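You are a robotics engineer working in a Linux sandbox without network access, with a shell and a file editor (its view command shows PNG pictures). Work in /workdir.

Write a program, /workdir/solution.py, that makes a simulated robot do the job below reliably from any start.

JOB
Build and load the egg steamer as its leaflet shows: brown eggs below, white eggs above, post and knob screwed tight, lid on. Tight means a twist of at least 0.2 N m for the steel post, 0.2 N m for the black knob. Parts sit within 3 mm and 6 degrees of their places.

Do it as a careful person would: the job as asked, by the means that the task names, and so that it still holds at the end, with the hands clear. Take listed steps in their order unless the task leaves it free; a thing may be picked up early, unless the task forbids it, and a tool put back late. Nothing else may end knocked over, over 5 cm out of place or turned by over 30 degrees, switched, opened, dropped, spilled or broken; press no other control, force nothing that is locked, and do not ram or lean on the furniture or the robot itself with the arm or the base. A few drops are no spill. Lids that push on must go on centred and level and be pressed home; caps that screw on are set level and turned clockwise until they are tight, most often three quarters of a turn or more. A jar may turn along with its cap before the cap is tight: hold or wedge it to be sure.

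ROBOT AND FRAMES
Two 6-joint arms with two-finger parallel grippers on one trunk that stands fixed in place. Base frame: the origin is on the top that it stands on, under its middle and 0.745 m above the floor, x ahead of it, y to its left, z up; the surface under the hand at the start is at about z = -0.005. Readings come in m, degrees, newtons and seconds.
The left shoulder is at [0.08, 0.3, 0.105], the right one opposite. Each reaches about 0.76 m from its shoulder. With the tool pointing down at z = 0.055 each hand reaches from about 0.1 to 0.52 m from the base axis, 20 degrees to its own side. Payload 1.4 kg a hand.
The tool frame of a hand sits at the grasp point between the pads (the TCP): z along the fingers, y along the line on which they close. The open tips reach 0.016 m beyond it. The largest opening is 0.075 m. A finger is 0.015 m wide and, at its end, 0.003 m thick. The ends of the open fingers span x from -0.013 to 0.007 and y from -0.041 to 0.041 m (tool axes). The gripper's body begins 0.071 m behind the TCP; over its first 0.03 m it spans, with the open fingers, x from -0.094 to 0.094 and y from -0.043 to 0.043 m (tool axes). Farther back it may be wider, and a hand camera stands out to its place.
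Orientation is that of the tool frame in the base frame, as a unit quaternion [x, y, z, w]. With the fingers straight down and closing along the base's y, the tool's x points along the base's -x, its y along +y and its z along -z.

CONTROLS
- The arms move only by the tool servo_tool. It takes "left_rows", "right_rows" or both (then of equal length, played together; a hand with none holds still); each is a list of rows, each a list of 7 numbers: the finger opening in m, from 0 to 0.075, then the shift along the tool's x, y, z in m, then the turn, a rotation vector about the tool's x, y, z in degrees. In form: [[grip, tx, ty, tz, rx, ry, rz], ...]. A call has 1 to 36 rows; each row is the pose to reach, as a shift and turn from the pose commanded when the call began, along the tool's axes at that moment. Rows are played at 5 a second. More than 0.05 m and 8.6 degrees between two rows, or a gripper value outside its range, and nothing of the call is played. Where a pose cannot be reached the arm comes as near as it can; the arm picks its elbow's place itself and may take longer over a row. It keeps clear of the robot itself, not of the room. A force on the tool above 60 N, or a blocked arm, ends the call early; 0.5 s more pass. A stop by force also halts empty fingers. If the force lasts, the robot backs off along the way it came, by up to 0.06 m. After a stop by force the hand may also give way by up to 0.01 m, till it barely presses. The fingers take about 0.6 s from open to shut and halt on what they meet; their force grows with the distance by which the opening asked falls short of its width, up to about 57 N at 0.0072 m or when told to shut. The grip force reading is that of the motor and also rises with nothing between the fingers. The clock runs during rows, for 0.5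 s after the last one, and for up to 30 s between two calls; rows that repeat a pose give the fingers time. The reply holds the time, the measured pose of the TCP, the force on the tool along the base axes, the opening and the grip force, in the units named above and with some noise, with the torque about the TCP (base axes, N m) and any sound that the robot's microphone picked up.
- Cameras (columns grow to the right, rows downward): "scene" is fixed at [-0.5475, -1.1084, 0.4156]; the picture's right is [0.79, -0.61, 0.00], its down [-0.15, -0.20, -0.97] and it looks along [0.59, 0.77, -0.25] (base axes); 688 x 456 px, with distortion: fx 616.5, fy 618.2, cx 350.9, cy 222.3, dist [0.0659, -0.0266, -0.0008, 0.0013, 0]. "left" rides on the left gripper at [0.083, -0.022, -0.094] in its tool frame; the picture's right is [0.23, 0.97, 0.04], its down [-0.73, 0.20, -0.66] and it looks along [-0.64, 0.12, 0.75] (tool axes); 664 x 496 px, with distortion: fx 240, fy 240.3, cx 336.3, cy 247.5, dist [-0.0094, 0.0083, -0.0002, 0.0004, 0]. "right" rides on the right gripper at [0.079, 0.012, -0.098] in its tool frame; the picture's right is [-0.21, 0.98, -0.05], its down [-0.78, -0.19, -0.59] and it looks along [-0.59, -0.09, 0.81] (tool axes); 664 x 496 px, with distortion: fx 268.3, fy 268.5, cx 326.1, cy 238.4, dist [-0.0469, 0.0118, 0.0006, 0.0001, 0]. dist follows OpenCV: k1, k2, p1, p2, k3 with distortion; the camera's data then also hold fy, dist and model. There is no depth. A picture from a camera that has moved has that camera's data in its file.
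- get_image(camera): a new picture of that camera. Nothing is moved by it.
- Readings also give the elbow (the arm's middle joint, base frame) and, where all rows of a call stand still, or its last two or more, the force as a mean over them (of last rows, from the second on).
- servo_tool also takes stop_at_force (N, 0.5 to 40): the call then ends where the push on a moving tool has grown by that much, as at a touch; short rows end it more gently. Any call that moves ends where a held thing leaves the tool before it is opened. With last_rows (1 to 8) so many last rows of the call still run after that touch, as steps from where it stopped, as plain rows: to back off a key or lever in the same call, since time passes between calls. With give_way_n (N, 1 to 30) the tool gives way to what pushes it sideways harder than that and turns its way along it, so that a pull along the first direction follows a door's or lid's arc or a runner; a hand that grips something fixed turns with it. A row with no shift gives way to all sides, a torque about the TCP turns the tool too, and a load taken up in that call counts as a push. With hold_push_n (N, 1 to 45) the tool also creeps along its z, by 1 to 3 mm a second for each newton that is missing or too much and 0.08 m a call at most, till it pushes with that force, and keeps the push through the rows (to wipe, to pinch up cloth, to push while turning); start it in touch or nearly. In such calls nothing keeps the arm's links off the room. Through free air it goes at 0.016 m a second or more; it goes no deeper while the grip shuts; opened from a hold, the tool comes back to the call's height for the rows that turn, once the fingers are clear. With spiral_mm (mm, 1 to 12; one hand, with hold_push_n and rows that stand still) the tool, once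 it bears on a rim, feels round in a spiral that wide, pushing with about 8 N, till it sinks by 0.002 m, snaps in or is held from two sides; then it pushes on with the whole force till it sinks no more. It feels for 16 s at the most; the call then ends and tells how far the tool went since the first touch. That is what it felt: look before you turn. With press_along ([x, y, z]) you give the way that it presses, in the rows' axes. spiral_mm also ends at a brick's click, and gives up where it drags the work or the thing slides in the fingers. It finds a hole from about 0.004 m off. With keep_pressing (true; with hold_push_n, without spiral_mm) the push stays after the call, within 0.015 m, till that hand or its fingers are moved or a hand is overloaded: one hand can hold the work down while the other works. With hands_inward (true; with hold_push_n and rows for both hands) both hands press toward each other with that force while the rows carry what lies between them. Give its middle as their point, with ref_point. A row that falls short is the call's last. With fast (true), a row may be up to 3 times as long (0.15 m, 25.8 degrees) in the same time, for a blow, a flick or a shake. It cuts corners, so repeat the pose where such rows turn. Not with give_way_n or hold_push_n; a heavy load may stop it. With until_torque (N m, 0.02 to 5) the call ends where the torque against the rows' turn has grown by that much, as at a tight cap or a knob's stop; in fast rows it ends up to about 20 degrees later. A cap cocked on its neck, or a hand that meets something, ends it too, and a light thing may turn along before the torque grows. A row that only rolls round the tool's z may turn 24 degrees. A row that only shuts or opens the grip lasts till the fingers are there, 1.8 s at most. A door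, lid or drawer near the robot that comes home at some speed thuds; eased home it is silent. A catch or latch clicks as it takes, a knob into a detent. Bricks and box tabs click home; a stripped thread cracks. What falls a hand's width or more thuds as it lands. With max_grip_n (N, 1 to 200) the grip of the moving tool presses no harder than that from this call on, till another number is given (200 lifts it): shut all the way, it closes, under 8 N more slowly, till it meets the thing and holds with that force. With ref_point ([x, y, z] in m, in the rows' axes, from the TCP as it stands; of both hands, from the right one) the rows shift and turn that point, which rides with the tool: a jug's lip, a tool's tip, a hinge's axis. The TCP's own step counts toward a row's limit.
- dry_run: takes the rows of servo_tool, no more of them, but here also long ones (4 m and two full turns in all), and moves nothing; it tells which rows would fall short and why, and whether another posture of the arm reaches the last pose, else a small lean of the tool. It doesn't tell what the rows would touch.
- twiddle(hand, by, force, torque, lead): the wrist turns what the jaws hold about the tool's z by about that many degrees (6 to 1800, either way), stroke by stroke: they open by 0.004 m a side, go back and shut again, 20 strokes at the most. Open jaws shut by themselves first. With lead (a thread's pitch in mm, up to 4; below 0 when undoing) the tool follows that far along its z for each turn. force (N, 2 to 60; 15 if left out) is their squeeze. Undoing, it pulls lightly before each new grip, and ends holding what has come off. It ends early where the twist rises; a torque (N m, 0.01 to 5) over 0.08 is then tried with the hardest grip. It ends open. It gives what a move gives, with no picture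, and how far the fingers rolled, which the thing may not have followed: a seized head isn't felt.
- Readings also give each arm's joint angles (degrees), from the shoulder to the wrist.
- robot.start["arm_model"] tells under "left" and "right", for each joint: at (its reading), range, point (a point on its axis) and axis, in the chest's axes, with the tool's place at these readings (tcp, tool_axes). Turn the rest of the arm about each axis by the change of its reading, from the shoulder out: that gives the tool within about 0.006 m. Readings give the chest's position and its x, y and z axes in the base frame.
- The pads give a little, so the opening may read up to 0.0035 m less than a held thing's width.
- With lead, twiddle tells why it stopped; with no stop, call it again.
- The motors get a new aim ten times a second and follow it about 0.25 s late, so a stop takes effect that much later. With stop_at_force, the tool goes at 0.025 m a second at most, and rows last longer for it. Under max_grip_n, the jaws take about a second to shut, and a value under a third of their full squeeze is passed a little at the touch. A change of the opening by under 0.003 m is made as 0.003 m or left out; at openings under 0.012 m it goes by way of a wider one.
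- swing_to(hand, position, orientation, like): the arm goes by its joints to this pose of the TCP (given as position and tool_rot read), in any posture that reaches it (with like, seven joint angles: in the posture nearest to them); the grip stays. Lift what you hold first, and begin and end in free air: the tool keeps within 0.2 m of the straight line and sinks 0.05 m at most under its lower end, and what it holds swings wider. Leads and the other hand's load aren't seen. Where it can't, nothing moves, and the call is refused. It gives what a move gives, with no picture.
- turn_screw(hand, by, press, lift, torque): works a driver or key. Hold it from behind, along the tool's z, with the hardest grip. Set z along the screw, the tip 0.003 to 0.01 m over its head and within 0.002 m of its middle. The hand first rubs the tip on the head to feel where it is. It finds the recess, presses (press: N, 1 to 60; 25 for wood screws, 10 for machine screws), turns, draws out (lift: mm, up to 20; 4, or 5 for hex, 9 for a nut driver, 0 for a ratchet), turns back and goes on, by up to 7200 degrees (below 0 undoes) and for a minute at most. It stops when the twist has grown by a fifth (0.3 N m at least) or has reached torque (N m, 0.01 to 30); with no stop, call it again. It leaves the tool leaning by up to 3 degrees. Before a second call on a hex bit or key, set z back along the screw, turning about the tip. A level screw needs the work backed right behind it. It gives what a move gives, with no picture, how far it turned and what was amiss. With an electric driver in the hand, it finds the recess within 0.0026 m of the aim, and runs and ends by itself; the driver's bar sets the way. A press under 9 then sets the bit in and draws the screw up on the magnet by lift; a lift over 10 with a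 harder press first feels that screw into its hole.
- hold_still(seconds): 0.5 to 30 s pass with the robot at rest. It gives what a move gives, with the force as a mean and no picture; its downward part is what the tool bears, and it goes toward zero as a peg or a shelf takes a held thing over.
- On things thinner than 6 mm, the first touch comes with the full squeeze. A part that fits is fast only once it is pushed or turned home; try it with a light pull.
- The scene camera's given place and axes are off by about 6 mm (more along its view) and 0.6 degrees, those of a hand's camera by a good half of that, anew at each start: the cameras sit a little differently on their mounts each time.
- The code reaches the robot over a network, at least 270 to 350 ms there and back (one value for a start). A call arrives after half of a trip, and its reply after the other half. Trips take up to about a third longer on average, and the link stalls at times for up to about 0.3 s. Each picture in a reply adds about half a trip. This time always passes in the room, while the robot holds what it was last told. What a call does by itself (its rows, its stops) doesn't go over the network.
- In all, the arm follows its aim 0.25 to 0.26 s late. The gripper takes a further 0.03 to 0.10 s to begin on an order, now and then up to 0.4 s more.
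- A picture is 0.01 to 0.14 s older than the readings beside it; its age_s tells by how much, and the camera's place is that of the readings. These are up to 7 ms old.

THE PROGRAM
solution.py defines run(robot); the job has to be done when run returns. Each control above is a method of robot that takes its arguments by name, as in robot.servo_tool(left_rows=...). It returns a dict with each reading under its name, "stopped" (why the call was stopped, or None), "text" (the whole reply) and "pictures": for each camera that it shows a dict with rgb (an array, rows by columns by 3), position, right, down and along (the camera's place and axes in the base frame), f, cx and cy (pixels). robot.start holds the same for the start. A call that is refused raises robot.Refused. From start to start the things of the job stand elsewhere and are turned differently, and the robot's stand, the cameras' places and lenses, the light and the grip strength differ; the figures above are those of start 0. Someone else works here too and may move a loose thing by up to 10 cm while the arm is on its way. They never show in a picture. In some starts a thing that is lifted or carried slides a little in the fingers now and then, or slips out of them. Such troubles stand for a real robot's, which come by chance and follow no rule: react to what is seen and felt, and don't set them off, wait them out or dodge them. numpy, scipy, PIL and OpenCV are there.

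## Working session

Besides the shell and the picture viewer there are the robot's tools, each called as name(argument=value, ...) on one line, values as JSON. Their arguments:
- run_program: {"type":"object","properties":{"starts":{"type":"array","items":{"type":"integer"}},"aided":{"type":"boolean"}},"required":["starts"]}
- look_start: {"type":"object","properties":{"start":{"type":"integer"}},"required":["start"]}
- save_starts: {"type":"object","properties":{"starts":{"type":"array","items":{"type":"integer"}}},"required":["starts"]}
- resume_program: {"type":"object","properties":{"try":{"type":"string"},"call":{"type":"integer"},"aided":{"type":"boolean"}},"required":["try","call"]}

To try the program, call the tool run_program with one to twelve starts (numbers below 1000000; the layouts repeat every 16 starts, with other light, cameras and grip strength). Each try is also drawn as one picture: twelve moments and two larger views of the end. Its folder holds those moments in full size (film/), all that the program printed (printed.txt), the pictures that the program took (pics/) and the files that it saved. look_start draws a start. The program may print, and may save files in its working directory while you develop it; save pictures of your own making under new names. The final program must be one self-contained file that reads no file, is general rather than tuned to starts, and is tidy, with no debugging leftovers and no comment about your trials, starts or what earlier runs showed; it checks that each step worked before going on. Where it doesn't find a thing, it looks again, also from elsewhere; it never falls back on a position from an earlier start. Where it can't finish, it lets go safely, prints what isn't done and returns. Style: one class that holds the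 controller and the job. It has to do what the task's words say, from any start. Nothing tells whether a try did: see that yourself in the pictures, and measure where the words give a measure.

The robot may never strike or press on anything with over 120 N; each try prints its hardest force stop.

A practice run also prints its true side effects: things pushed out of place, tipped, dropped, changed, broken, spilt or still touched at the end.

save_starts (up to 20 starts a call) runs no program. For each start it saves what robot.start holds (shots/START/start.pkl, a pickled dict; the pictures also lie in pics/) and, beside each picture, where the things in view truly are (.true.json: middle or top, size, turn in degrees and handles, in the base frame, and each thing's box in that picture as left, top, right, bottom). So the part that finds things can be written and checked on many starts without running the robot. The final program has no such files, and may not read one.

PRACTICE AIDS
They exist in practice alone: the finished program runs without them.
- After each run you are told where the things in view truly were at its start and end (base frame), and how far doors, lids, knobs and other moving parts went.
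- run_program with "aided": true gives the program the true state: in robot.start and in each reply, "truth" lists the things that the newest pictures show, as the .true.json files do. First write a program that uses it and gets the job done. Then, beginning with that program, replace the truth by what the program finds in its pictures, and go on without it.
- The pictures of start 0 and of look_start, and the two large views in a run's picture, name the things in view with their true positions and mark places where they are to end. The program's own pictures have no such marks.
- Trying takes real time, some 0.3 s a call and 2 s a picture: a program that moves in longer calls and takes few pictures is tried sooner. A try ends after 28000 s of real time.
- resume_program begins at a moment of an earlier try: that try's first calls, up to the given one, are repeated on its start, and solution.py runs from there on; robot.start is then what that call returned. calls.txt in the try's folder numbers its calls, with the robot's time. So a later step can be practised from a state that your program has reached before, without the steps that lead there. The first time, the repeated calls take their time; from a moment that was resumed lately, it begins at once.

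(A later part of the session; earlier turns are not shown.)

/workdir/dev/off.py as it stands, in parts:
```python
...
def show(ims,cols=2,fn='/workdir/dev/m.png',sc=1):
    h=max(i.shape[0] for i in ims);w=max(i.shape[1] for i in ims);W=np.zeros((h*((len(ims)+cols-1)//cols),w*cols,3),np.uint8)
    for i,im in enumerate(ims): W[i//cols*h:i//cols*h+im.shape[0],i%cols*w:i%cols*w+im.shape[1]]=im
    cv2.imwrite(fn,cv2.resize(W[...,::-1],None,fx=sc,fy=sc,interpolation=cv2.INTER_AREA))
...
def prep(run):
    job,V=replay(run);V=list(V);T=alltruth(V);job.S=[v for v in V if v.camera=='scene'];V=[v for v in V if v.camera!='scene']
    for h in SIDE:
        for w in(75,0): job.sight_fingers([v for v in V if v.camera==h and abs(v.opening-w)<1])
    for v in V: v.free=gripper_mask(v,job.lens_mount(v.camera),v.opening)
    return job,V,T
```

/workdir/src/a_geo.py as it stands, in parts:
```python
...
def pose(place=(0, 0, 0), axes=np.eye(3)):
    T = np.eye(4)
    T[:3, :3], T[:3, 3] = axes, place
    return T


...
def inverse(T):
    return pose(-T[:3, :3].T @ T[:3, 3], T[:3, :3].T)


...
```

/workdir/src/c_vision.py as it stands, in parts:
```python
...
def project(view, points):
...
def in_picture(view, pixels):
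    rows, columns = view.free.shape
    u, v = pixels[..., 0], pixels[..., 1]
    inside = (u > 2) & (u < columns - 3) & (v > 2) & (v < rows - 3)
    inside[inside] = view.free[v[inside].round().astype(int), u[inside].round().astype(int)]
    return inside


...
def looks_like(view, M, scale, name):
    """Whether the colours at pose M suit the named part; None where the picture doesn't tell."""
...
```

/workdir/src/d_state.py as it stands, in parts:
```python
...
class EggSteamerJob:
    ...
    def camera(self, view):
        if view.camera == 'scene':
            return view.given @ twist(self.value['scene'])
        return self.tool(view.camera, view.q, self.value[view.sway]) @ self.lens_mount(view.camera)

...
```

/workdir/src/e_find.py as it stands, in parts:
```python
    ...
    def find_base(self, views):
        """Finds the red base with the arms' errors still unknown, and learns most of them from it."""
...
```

View /workdir/dev/m.png

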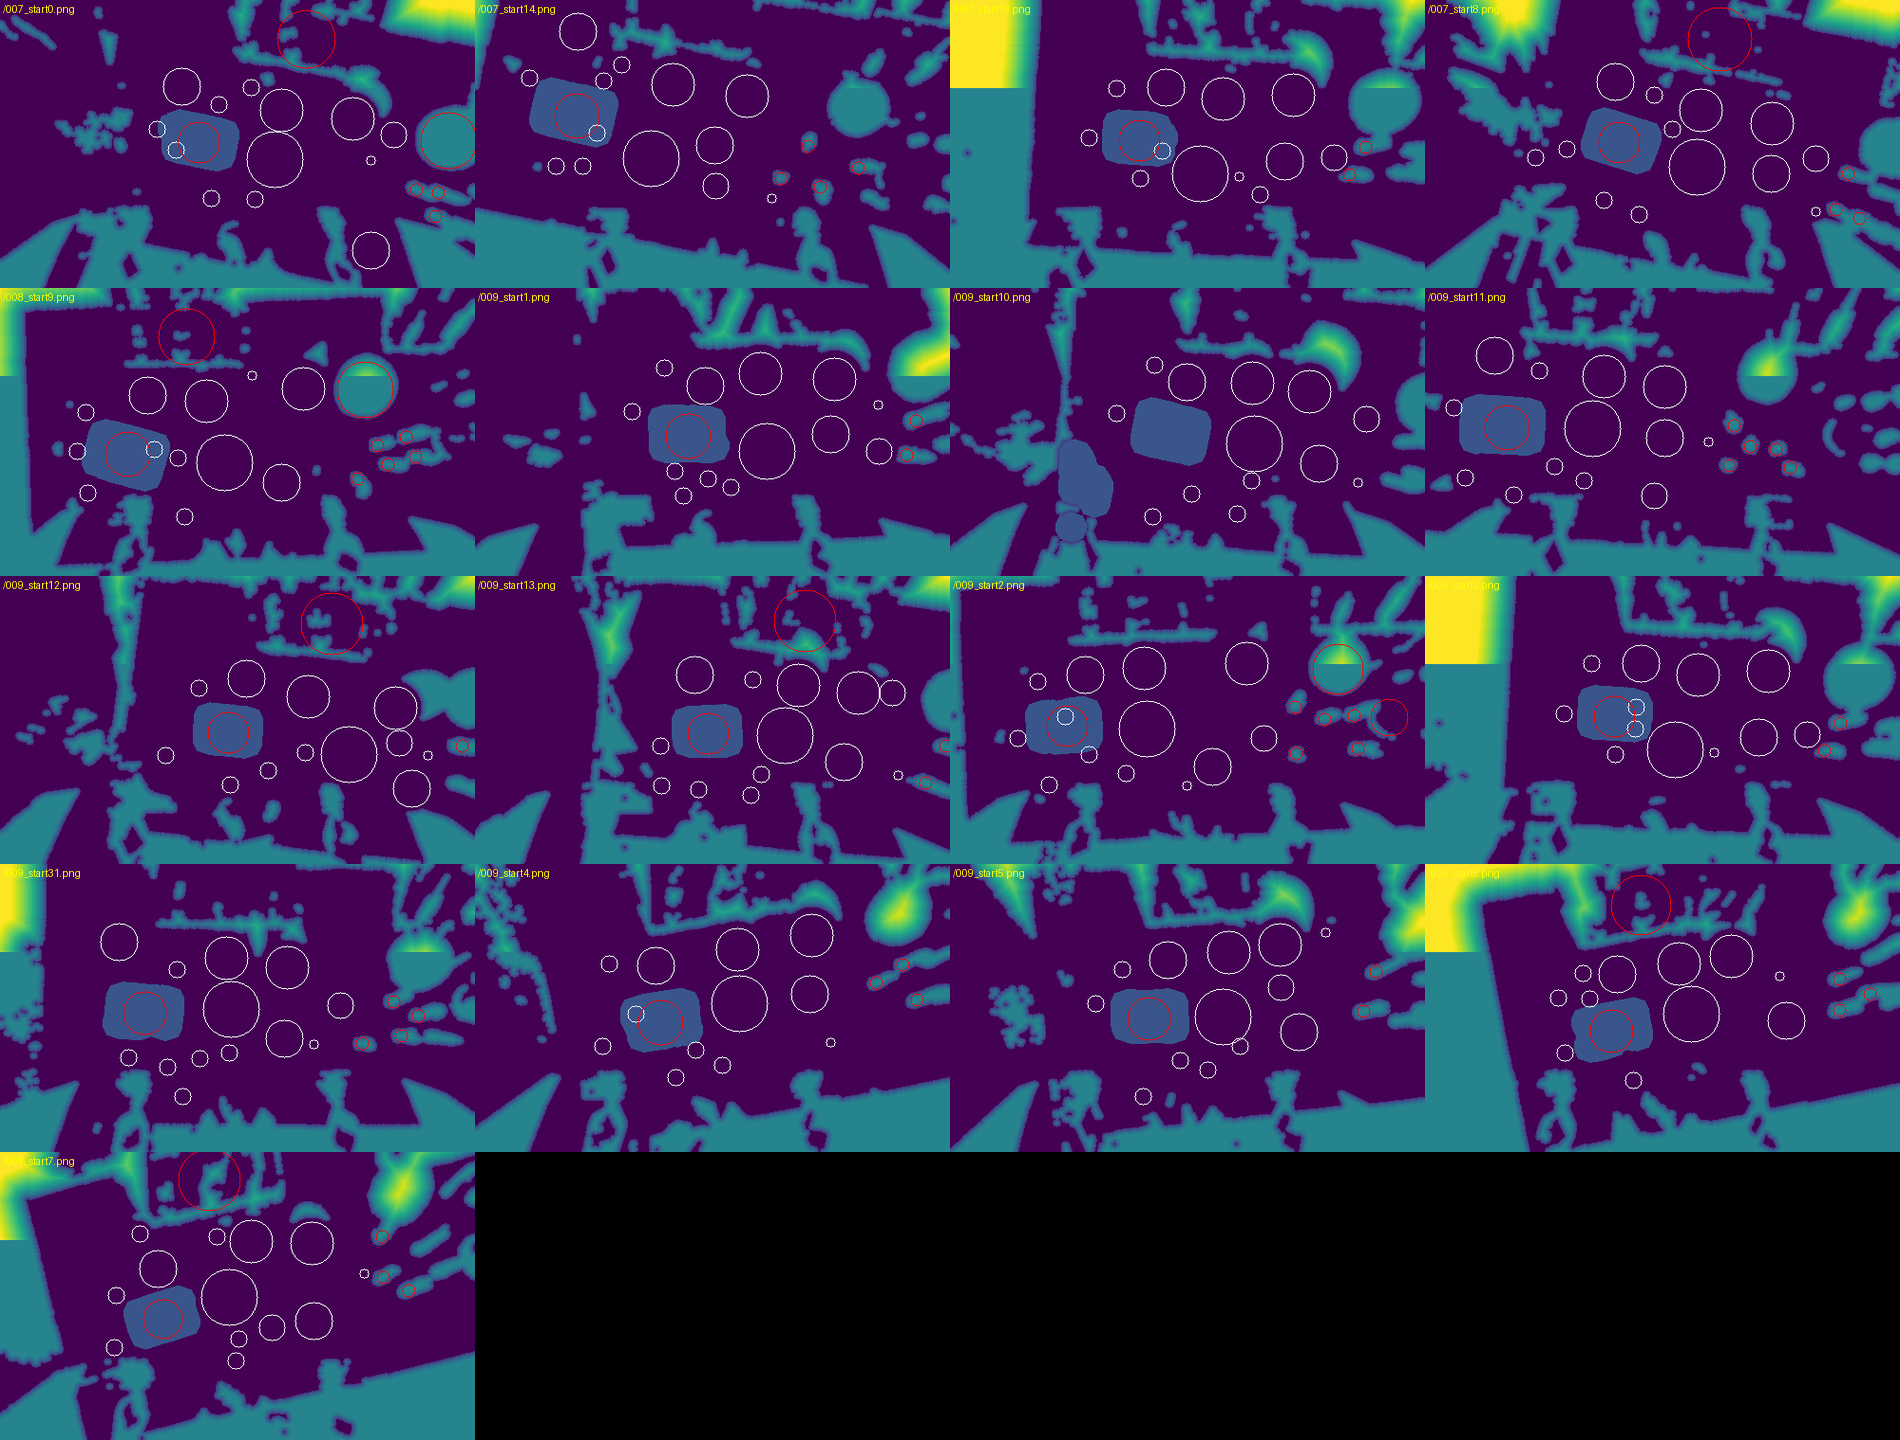

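```bash
cd /tmp; grep 'brown' 007_start19.txt 009_start12.txt | grep -v RES; grep post 008_start9.txt 009_start4.txt | grep -v RES; grep white 009_start{3,6,7}.txt | grep -v RES; grep -h '^steel' 00*.txt | cut -c1-62;  grep -h '^black' 00*.txt | cut -c1-62; cd /workdir/dev; cat > t1.py <<'E'
from off import *
ims=[]
for run,nm in(('007_start19','brown egg'),('009_start12','brown egg'),('009_start4','steel post')):
    job,V,T=prep(run);job.find_base(V)
    for o in T:
        if o['name']==nm:
            P=np.multiply(o['centre'],1000);out=[]
            for v in V:
                M=inverse(job.camera(v))@pose(P);uv=project(v,M[None,:3,3])
                if in_picture(v,uv)[0] and np.linalg.norm(M[:3,3])<600:
                    out.append(looks_like(v,M,job.scale,nm));ims.append(cv2.resize(cv2.getRectSubPix(v.picture['rgb'],(80,80),tuple(uv[0])),(160,160))[::-1,::-1])
            print(P,out)
show(ims,10)
E
python3 t1.py
```

```text
007_start19.txt:brown egg 1.03[324 312] 0.88[480 228] 0.82[489 225]L 0.63[327 315]L 0.52[ 207 -663]L 0.46[ 207 -660] 0.44[ 285 -552]L 0.42[ 447 -552]L 0.36[ 288 -549] 0.28[ 351 -609] 0.26[-51 -39]
007_start19.txt:brown egg 0.58[ 378 -564]L 0.55[ 450 -543]L 0.54[ 213 -663]L 0.49[ 291 -549]L 0.45[ 216 -654]
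009_start12.txt:brown egg 1.05[147 -96] 0.87[405 123] 0.83[147 -99]L 0.70[408 120]L 0.59[ 108 -681] 0.56[ 222 -690]L 0.56[ 222 -684] 0.53[ 108 -681]L
009_start12.txt:brown egg 0.57[ 108 -681] 0.56[ 105 -687]L 0.56[ 222 -690]L 0.56[ 222 -684]
008_start9.txt:steel post 0.49[534 216]L 0.49[ 483 -708] 0.45[ 198 -255]L 0.42[522 294]L 0.32[ 297 -522] 0.31[540 294] 0.28[537 246] 0.25[510 -66]L
009_start4.txt:steel post 0.45[ 564 -105]L 0.43[222  57]L 0.33[555 192] 0.30[243  57]L 0.29[ 171 -201]L 0.28[ 297 -639] 0.26[591  87] 0.24[ 390 -507]
009_start3.txt:white egg 1.01[279  87] 0.95[198 147] 0.79[282  81]L 0.69[198 150]L 0.50[ 138 -258]L 0.46[ 522 -285]L 0.45[ 141 -255] 0.45[684  21]L 0.43[600 -24]L 0.33[600 -21] 0.33[ 492 -402] 0.32[633  42]
009_start6.txt:white egg 0.93[336 231] 0.84[165 309] 0.62[339 231]L 0.55[621  54] 0.49[588 -72]L 0.41[534 126]L 0.39[ 537 -159] 0.36[ 528 -267]L 0.34[531 129] 0.34[567 -30] 0.32[213  99]L 0.27[ 411 -357]L
009_start7.txt:white egg 0.96[501 309]L 0.91[489 309] 0.86[489  66]L 0.78[141 390] 0.59[138 393]L 0.53[603  -9]L 0.45[648 -66] 0.37[519  33] 0.33[603  39] 0.30[  6 -39]L 0.22[624 -18] 0.21[ 363 -408]L
steel post 0.76[ 336 -492]L 0.35[ 597 -108] 0.33[258  33]L 0.3
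steel post 0.74[171 -12]L 0.53[ 390 -654] 0.35[ 534 -426] 0.35
steel post 0.78[ 261 -462]L 0.40[ 504 -273]L 0.40[ 588 -321] 0
steel post 0.80[ 261 -483]L 0.37[ 504 -381] 0.34[303 -96]L 0.3
steel post 0.49[534 216]L 0.49[ 483 -708] 0.45[ 198 -255]L 0.4
steel post 0.75[ 246 -525]L 0.35[ 606 -216] 0.33[627 -60] 0.26
steel post 0.78[ 345 -564]L 0.38[570 -30]L 0.33[ 594 -102] 0.3
steel post 0.75[102  27]L 0.54[ 471 -570] 0.41[ 504 -606] 0.40
steel post 0.65[ 231 -510]L 0.36[ 522 -333] 0.35[225 123]L 0.3
steel post 0.67[ 390 -570]L 0.35[ 558 -183] 0.34[ 321 -201]L 0
steel post 0.68[ 249 -240]L 0.49[ 516 -666] 0.40[372 315]L 0.3
steel post 0.75[ 261 -459]L 0.42[597  42]L 0.40[ 579 -249]L 0.
steel post 0.62[ 315 -327]L 0.44[540  24]L 0.40[576 252] 0.36[
steel post 0.45[ 564 -105]L 0.43[222  57]L 0.33[555 192] 0.30[
steel post 0.73[ 372 -294]L 0.35[ 615 -309] 0.32[579 120] 0.29
steel post 0.34[513 258] 0.34[219  54]L 0.33[510 213]L 0.32[54
steel post 0.68[ 204 -108]L 0.48[ 639 -141] 0.38[405 -57]L 0.3
black knob 0.88[ 252 -423] 0.66[ 252 -423]L 0.41[261  63]L 0.3
black knob 0.88[ 135 -189] 0.66[ 135 -189]L 0.45[ 225 -489] 0.
black knob 0.97[ 204 -162] 0.45[ 246 -441]L 0.41[ 204 -162]L 0
black knob 0.76[  90 -486] 0.60[  93 -486]L 0.45[ 243 -468]L 0
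black knob 0.88[486 -45] 0.76[486 -45]L 0.44[ 303 -561] 0.43[ 
black knob 0.91[ 390 -525] 0.69[ 390 -525]L 0.39[603 -12] 0.35
black knob 0.88[ 147 -537] 0.72[ 147 -537]L 0.35[ 345 -555]L 0
black knob 0.97[ 276 -147] 0.60[ 276 -147]L 0.59[ 606 -411]L 0
black knob 0.76[ 195 -600] 0.66[ 195 -600]L 0.52[ 555 -474]L 0
black knob 0.82[ 129 -585] 0.70[ 129 -585]L 0.49[ 369 -579]L 0
black knob 0.95[96  0] 0.58[96  3]L 0.37[ 519 -669] 0.36[ 312 
black knob 0.98[ 204 -162] 0.45[ 246 -438]L 0.41[ 204 -162]L 0
black knob 0.81[ 192 -240] 0.78[ 192 -240]L 0.45[ 297 -609] 0.
black knob 0.87[ 198 -375] 0.62[ 603 -750] 0.37[ 372 -513]L 0.
black knob 0.83[ 540 -435] 0.58[ 540 -435]L 0.39[ 348 -282]L 0
black knob 0.98[ 408 -372] 0.84[ 408 -372]L 0.46[ 414 -585] 0.
black knob 0.91[ 375 -402] 0.76[ 375 -402]L 0.41[ 486 -630] 0.
[325. 311.  21.] [True, True, True, True, False, True, False]
[485. 223.  21.] [True, True, True, False, True]
[345.  81.  27.] [True, False, False, False, False, False, False]
[407. 121.  24.] [False, True, False, False, True, True]
[  24. -120.   24.] [False, False, False, True]
[147. -99.  24.] [False, False, True, True, True]
[ 173. -205.   10.] [None, True, True, True, True]
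```

View /workdir/dev/m.png

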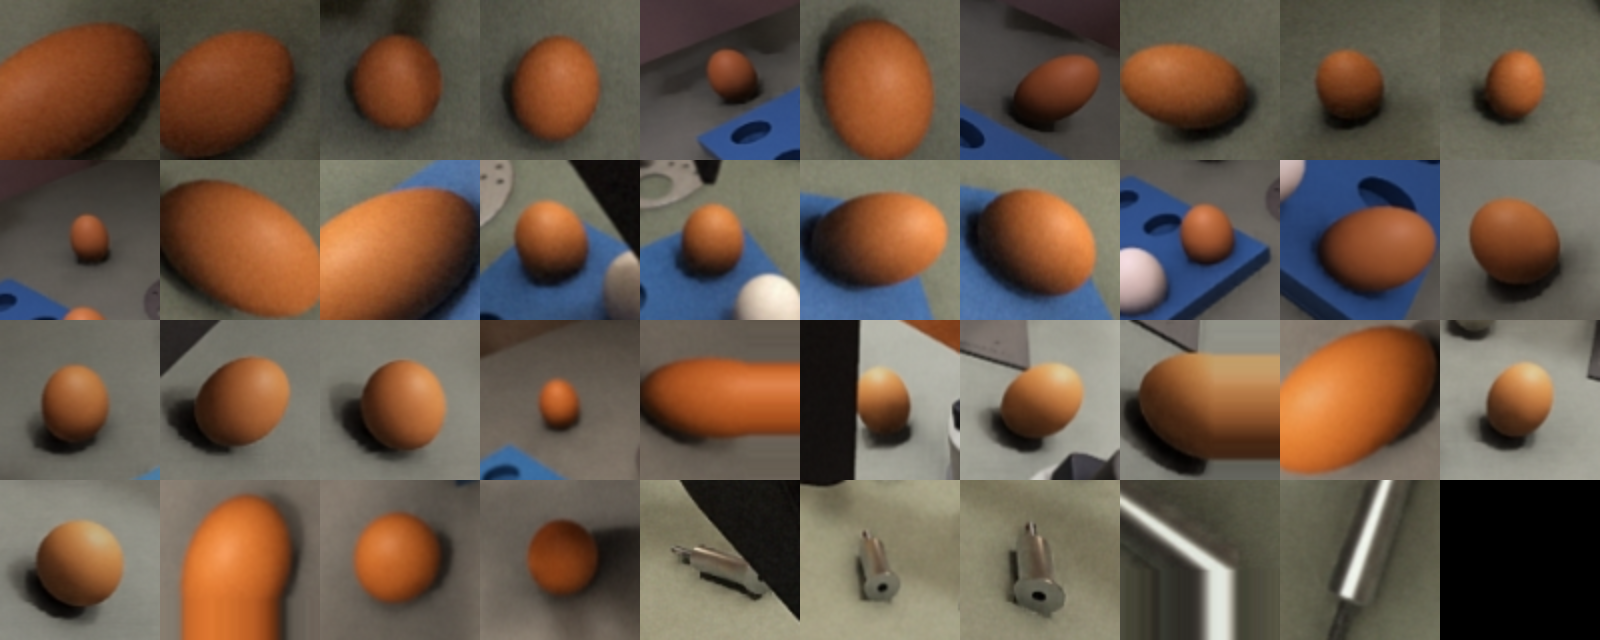

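```bash
cd /workdir; ls; ls src dev runs; wc -l src/*.py; cat src/a_geo.py src/b_shapes.py
```

```text
dev
pics
runs
shots
solution.py
src
start0
dev:
ba0.py
ba005.pkl
ba005b.pkl
ba1.py
ba2.py
dims.py
em.pkl
em.py
em2.py
em3.py
facs.pkl
facs.py
fing.py
kin.py
lib0.py
m.png
mont.py
off.py
scenes0.png
scenes1.png
shapes0.py
t1.py
t2.py
t3.py
truth.py
vis0.py

runs:
002_start10
003_start0
004_start15
005_start15
007_start0
007_start14
007_start19
007_start8
008_start9
009_start1
009_start10
009_start11
009_start12
009_start13
009_start2
009_start3
009_start31
009_start4
009_start5
009_start6
009_start7

src:
a_geo.py
b_shapes.py
c_vision.py
d_state.py
e_find.py
  104 src/a_geo.py
  173 src/b_shapes.py
  220 src/c_vision.py
  266 src/d_state.py
  155 src/e_find.py
  918 total
"""Builds and loads the egg steamer. Lengths are in mm and angles in radians unless named otherwise."""
import itertools
from types import SimpleNamespace

import cv2
import numpy as np
from scipy.spatial.transform import Rotation

DEG = np.pi / 180
X, Y, Z = np.eye(3)
SIDE = {'left': 1, 'right': -1}
OTHER = {'left': 'right', 'right': 'left'}


# ---------------------------------------------------------------- poses and arm geometry

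def unit(v):
    return v / (np.linalg.norm(v, axis=-1, keepdims=True) + 1e-12)


def turn(vector):
    return cv2.Rodrigues(np.asarray(vector, float))[0]


def pose(place=(0, 0, 0), axes=np.eye(3)):
    T = np.eye(4)
    T[:3, :3], T[:3, 3] = axes, place
    return T


def spin(vector):
    return pose(axes=turn(vector))


def inverse(T):
    return pose(-T[:3, :3].T @ T[:3, 3], T[:3, :3].T)


def twist(v):
    return pose(v[:3], turn(v[3:6]))


def untwist(T):
    return np.r_[T[:3, 3], Rotation.from_matrix(T[:3, :3]).as_rotvec()]


def carry(T, points):
    return points @ T[:3, :3].T + T[:3, 3]


def bearing(v):
    return np.arctan2(v[1], v[0])


def wrap(angle, period=2 * np.pi):
    return (angle + period / 2) % period - period / 2


def tilt(T):
    return np.arccos(np.clip(T[2, 2], -1, 1))


def apart(A, B):
    """Level distance between two poses."""
    return np.hypot(*(A[:2, 3] - B[:2, 3]))


SHOULDER = {hand: np.array([60., 300 * side, 105]) for hand, side in SIDE.items()}
SHOULDER_LINK, UPPER_ARM, FOREARM, WRIST_LINK, ELBOW_BEND = 20, 264, 252.2, 74, 13.77 * DEG
WRIST_TO_TOOL = np.array([44, 0, 166.3])
JOINT_LOW = np.array([-148, -88, 20, -88, -88, -118]) * DEG
JOINT_HIGH = np.array([148, 118, 175, 88, 88, 118]) * DEG
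FINGERS_DOWN = pose(axes=np.diag([-1., 1, -1]))


def arm_points(hand, q):
    """Shoulder, elbow and the two wrist joints."""
    slopes = np.array([np.pi / 2, q[1], q[1] + q[2] - ELBOW_BEND, q[1] + q[2] + q[3]])
    lengths = np.array([SHOULDER_LINK, UPPER_ARM, FOREARM, WRIST_LINK])
    out, up = np.cumsum(lengths * np.sin(slopes)), np.cumsum(lengths * np.cos(slopes))
    return SHOULDER[hand] + np.array([out * np.cos(q[0]), out * np.sin(q[0]), up]).T


def tool_at(hand, q):
    axes = turn(Z * q[0]) @ turn(Y * (q[1] + q[2] + q[3])) @ turn(X * q[4]) @ turn(Z * q[5])
    return pose(arm_points(hand, q)[3] + axes @ WRIST_TO_TOOL, axes)


def joints_for(hand, T):
    """Elbow-up joint angles for a tool pose; beyond the reach the elbow comes out straight."""
    wrist = T[:3, 3] - T[:3, :3] @ WRIST_TO_TOOL - SHOULDER[hand]
    M = turn(-Z * bearing(wrist)) @ T[:3, :3]
    slope = np.arctan2(M[0, 2], M[2, 2]) % (2 * np.pi)
    out = np.hypot(wrist[0], wrist[1]) - SHOULDER_LINK - WRIST_LINK * np.sin(slope)
    up = wrist[2] - WRIST_LINK * np.cos(slope)
    bend = np.arccos(max(-1, min(1, (out ** 2 + up ** 2 - UPPER_ARM ** 2 - FOREARM ** 2) / (2 * UPPER_ARM * FOREARM))))
    lift = np.arctan2(out, up) - np.arctan2(FOREARM * np.sin(bend), UPPER_ARM + FOREARM * np.cos(bend))
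    return np.array([bearing(wrist), lift, bend + ELBOW_BEND, slope - lift - bend - ELBOW_BEND,
                     -np.arcsin(max(-1, min(1, M[1, 2]))), np.arctan2(M[1, 0], M[1, 1])])


def leeway(q):
    """Degrees left to the nearest joint limit."""
    return min((q - JOINT_LOW).min(), (JOINT_HIGH - q).min()) / DEG


# ---------------------------------------------------------------- the kit's parts at scale 1

KIT = {'egg rack': 2, 'glass collar': 1, 'glass lid': 1, 'brown egg': 3, 'white egg': 3, 'black knob': 1, 'steel post': 1}
HOLE_CIRCLE = 36.4
# rings: radius, height, points. flanks: radius and height at both ends, points. solids, glass: radii, heights.
SHAPES = {
    'base': dict(rings=[(64.35, 37.75, 72), (10.4, 31.9, 12), (10.1, 4.9, 12), (63.1, 5, 36), (2.5, 56, 4)],
                 flanks=[(66, 12, 66.85, 35, 4), (9.8, 8, 10.35, 31, 4), (2.8, 34, 2.8, 55, 4)],
                 solids=[(63.5, 66.5, 0, 37.75), (0, 64, 0, 4.9), (0, 10.2, 0, 31.9), (0, 3, 0, 56.2)]),
    'rack': dict(rings=[(59.8, 1.9, 60), (9.7, 14, 14), (3.5, 14.4, 6)],
                 flanks=[(10.6, 3, 10.7, 13, 2)],
                 solids=[(0, 10.5, 0, 14.4), (0, 60, 0, 2)]),
    'post': dict(rings=[(11.05, 0.4, 16), (8.05, 51.9, 12), (2.5, 76.1, 5)],
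                 flanks=[(8.55, 10, 8.45, 51, 9), (11.45, 3, 8.45, 9, 2), (2.75, 54, 2.75, 75, 5)],
                 solids=[(0, 11.4, 0, 4), (0, 8.5, 0, 52), (0, 3, 0, 76)]),
    'knob': dict(rings=[(11.2, 0.3, 20), (11.25, 21.2, 20), (8.6, 24.3, 12)],
                 flanks=[(11.15, 1, 11.25, 21, 5)],
                 solids=[(0, 11.3, 0, 21.4), (0, 9.1, 0, 24.5)]),
    'collar': dict(rings=[(66.2, 74.9, 48), (64.2, 75.3, 48), (70.8, -0.7, 40), (70.8, 9.6, 40), (63.9, 9.4, 40)],
                   flanks=[(66.9, 12, 66.9, 70, 6)],
                   solids=[(67.5, 71, 0, 9.6), (63.8, 71, 7, 9.6), (63.8, 66.6, 72.4, 75.2)],
                   glass=[(63.8, 66.6, 8, 75.2)]),
    'lid': dict(rings=[(70.7, -0.8, 44), (70.75, 9.6, 44), (63.9, 9.5, 44), (13.1, 64.3, 20), (13.2, 75.8, 20)],
                flanks=[(13.1, 65, 13.2, 75, 4), (66.6, 11, 67, 29, 3)],
                solids=[(67.5, 71, 0, 9.6), (63.8, 71, 7, 9.6), (0, 13.1, 64.3, 76.2), (0, 7, 58, 66)],
                glass=[(63.8, 66.6, 8, 34), (50, 60, 32, 44), (35, 47, 42, 53), (0, 30, 51, 61)]),
    'egg': dict(rings=[], flanks=[], solids=[(0, 18.5, -13, 10), (0, 13, -21, 19)]),
}
MIDDLE = {'base': 20, 'rack': 5, 'post': 35, 'knob': 12, 'collar': 38, 'lid': 38, 'egg': 0}
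EXTENT = {'base': 90, 'rack': 60, 'post': 42, 'knob': 17, 'collar': 71, 'lid': 71, 'egg': 27}
EGG_SUPPORT = np.array([24.1, -0.47, 3.1, 0.47, -0.22])


def ring(radius, height, count, x=0, y=0):
    angles = (np.arange(count) + 0.5) * 2 * np.pi / count
    lines = np.zeros((len(angles), 7))
    lines[:, 4], lines[:, 3] = np.cos(angles), -np.sin(angles)
    lines[:, 0], lines[:, 1], lines[:, 2] = x + radius * lines[:, 4], y - radius * lines[:, 3], height
    return lines


def segment(a, b, count, shade=0):
    a, b = np.asarray(a, float), np.asarray(b, float)
    lines = np.full((count, 7), float(shade))
    lines[:, :3], lines[:, 3:6] = a + np.outer(np.arange(count) + 0.5, b - a) / count, unit(b - a)
    return lines


def flanks(r0, z0, r1, z1, count, eye):
    """The two lines along which the eye grazes a cone."""
    grazing = np.arccos(np.clip((r0 + (r1 - r0) / (z1 - z0) * (eye[2] - z0)) / (np.hypot(*eye[:2]) + 1e-6), -1, 1))
    sides = [np.array([np.cos(a), np.sin(a), 0]) for a in (bearing(eye) - grazing, bearing(eye) + grazing)]
    return np.vstack([segment(side * r0 + Z * z0, side * r1 + Z * z1, count) for side in sides])


def egg_reach(cosine):
    """How far an egg reaches from its middle in a direction with this cosine to its axis."""
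    return np.polynomial.chebyshev.chebval(cosine, EGG_SUPPORT)


def egg_outline(eye, count=36):
    distance, sight = np.linalg.norm(eye), unit(eye)
    right = unit(np.cross(sight, [0.01, 0.02, 1]))
    around = ring(1, 0, count)[:, :2] @ [right, np.cross(sight, right)]
    normals = around
    for _ in range(3):
        sine = egg_reach(normals[:, 2:]) / max(distance, 40)
        normals = around * np.sqrt(1 - sine ** 2) + sine * sight
    up = normals[:, 2:]
    points = egg_reach(up) * normals + (egg_reach(up + 1e-4) - egg_reach(up)) * 1e4 * (Z - up * normals)
    return np.c_[points, np.cross(normals, sight), np.zeros(count)]


def rack_holes():
    lines = []
    for third in np.arange(3) * 120 * DEG:
        for radius, count, out, angle in ((16.64, 18, HOLE_CIRCLE, 0), (2.57, 4, 24.9, 60), (2.57, 4, 38.4, 60),
                                          (2.57, 4, 50.8, 50.26), (2.57, 4, 50.8, 69.74)):
            lines.append(ring(radius, 2.1, count, out * np.cos(third + angle * DEG), out * np.sin(third + angle * DEG)))
    return lines


def fixed_lines(kind):
    extras = rack_holes() if kind == 'rack' else []
    return np.vstack([np.zeros((0, 7))] + [ring(*r) for r in SHAPES[kind]['rings']] + extras)


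FIXED_LINES = {kind: fixed_lines(kind) for kind in SHAPES}


def hull_points(kind):
    """Points on a part's outside."""
    if kind == 'egg':
        return np.vstack([ring(r, z, 12) for r, z in ((6, -26.3), (16, -17.5), (20.8, -2), (17, 14), (6, 26))])[:, :3]
    return np.vstack([ring(outer, z, 24 if outer > 40 else 6)
                      for _, outer, *ends in SHAPES[kind]['solids'] + SHAPES[kind].get('glass', []) for z in ends])[:, :3]


HULLS = {kind: hull_points(kind) for kind in SHAPES}


def hidden(points, eye, solids, skin=0.6):
    """Which points lie behind one of the solid rings."""
    rays = eye - points + 1e-9
    a, b, c = (rays[:, :2] ** 2).sum(1), (points * rays)[:, :2].sum(1), (points[:, :2] ** 2).sum(1)
    inner, outer, low, high = np.array(solids, float).T[:, :, None]
    ends = (np.array([low + skin, high - skin]) - points[:, 2]) / rays[:, 2]
    first, last = np.maximum(ends.min(0), 0), np.minimum(ends.max(0), 1)
    closest, entry, leave = (a * t * t + 2 * b * t + c for t in (np.clip(-b / a, first, last), first, last))
    return ((last > first) & (closest < (outer - skin) ** 2)
            & (np.maximum(entry, leave) > (inner + skin) ** 2 * (inner > 0))).any(0)


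def outline(kind, eye):
    """The edges of a part that an eye sees, in the part's own frame."""
    if kind == 'egg':
        return egg_outline(eye)
    lines = np.vstack([FIXED_LINES[kind]] + [flanks(*f, eye) for f in SHAPES[kind]['flanks']])
    return lines[~hidden(lines[:, :3], eye, SHAPES[kind]['solids'])]


def rest_poses(kind, lying):
    """The ways in which a part rests on a table with its middle over the origin."""
    if not lying:
        rest = pose(Z * egg_reach(-1)) if kind == 'egg' else pose()
        headings = {'rack': range(0, 120, 8), 'base': range(0, 180, 10)}.get(kind, [0])
    elif kind == 'egg':
        rest, headings = pose(Z * egg_reach(0), turn(Y * 90 * DEG)), range(0, 180, 30)
    elif kind == 'post':
        rest, headings = pose((-35, 0, 11.4), turn(Y * 93.4 * DEG)), range(0, 360, 10)
    else:
        rest, headings = pose((-12, 0, 11.3), turn(Y * 90 * DEG)), range(0, 360, 20)
    return [spin(Z * heading * DEG) @ rest for heading in headings]


# ---------------------------------------------------------------- the gripper

FINGER_TIP = [(7.65, 1.65, 11.66), (7.18, -0.74, 12.14), (-4.84, -1.34, 10.03), (-54.07, 1.65, -45.21)]
FINGER_EDGES = (np.array([(5.97, 23.2, -64.08), (7.95, 21.63, -51.95), (8.17, 6.06, -15.3)] + FINGER_TIP),
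                np.array([(7.64, 23.55, -62.76), (8.02, 23.43, -56.2), (7.91, 6.38, -15.37)] + FINGER_TIP))


def finger_corners(hand, opening):
    return [((edge + Y * opening / 2) * [1, side, 1], side)
            for edge, side in zip(FINGER_EDGES, (SIDE[hand], -SIDE[hand]))]


def finger_outline(hand, opening):
    counts = (4, 14, 10, 1, 4, 8) if opening > 60 else (4, 14, 10, 1)
    return np.vstack([segment(a + (b - a) * 0.06, b + (a - b) * 0.06, count, -side)
                      for corners, side in finger_corners(hand, opening)
                      for a, b, count in zip(corners, corners[1:], counts)])


def box_corners(*spans):
    return np.array(list(itertools.product(*spans)), float)


def gripper_mask(view, mount, opening):
    """False where the hand's camera sees its own gripper."""
    side, half = SIDE[view.camera], opening / 2
    bodies = [box_corners((-70, -16), (-40, 40), (-150, -70)), box_corners((-70, -2), (-42, 42), (-92, -68)),
              box_corners((-20, 5), (side * (half - 37), side * (half + 24)), (-76, -62)),
              box_corners((-90, -68), (0, -side * (half + 24)), (-76, -62))]
    for corners, way in finger_corners(view.camera, opening):
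        root = box_corners((-80, 4), (way * (half + 4), way * (half + 24)), (-64,))
        bodies += [np.vstack([corners[[0, 1, 2, 5, 6]], root]), corners[2:]]
    mask = np.zeros(view.free.shape, np.uint8)
    for body in bodies:
        cv2.fillConvexPoly(mask, cv2.convexHull(project(view, carry(inverse(mount), body)).round().astype(np.int32)), 1)
    return cv2.dilate(mask, cv2.getStructuringElement(cv2.MORPH_ELLIPSE, (7, 7))) == 0
```

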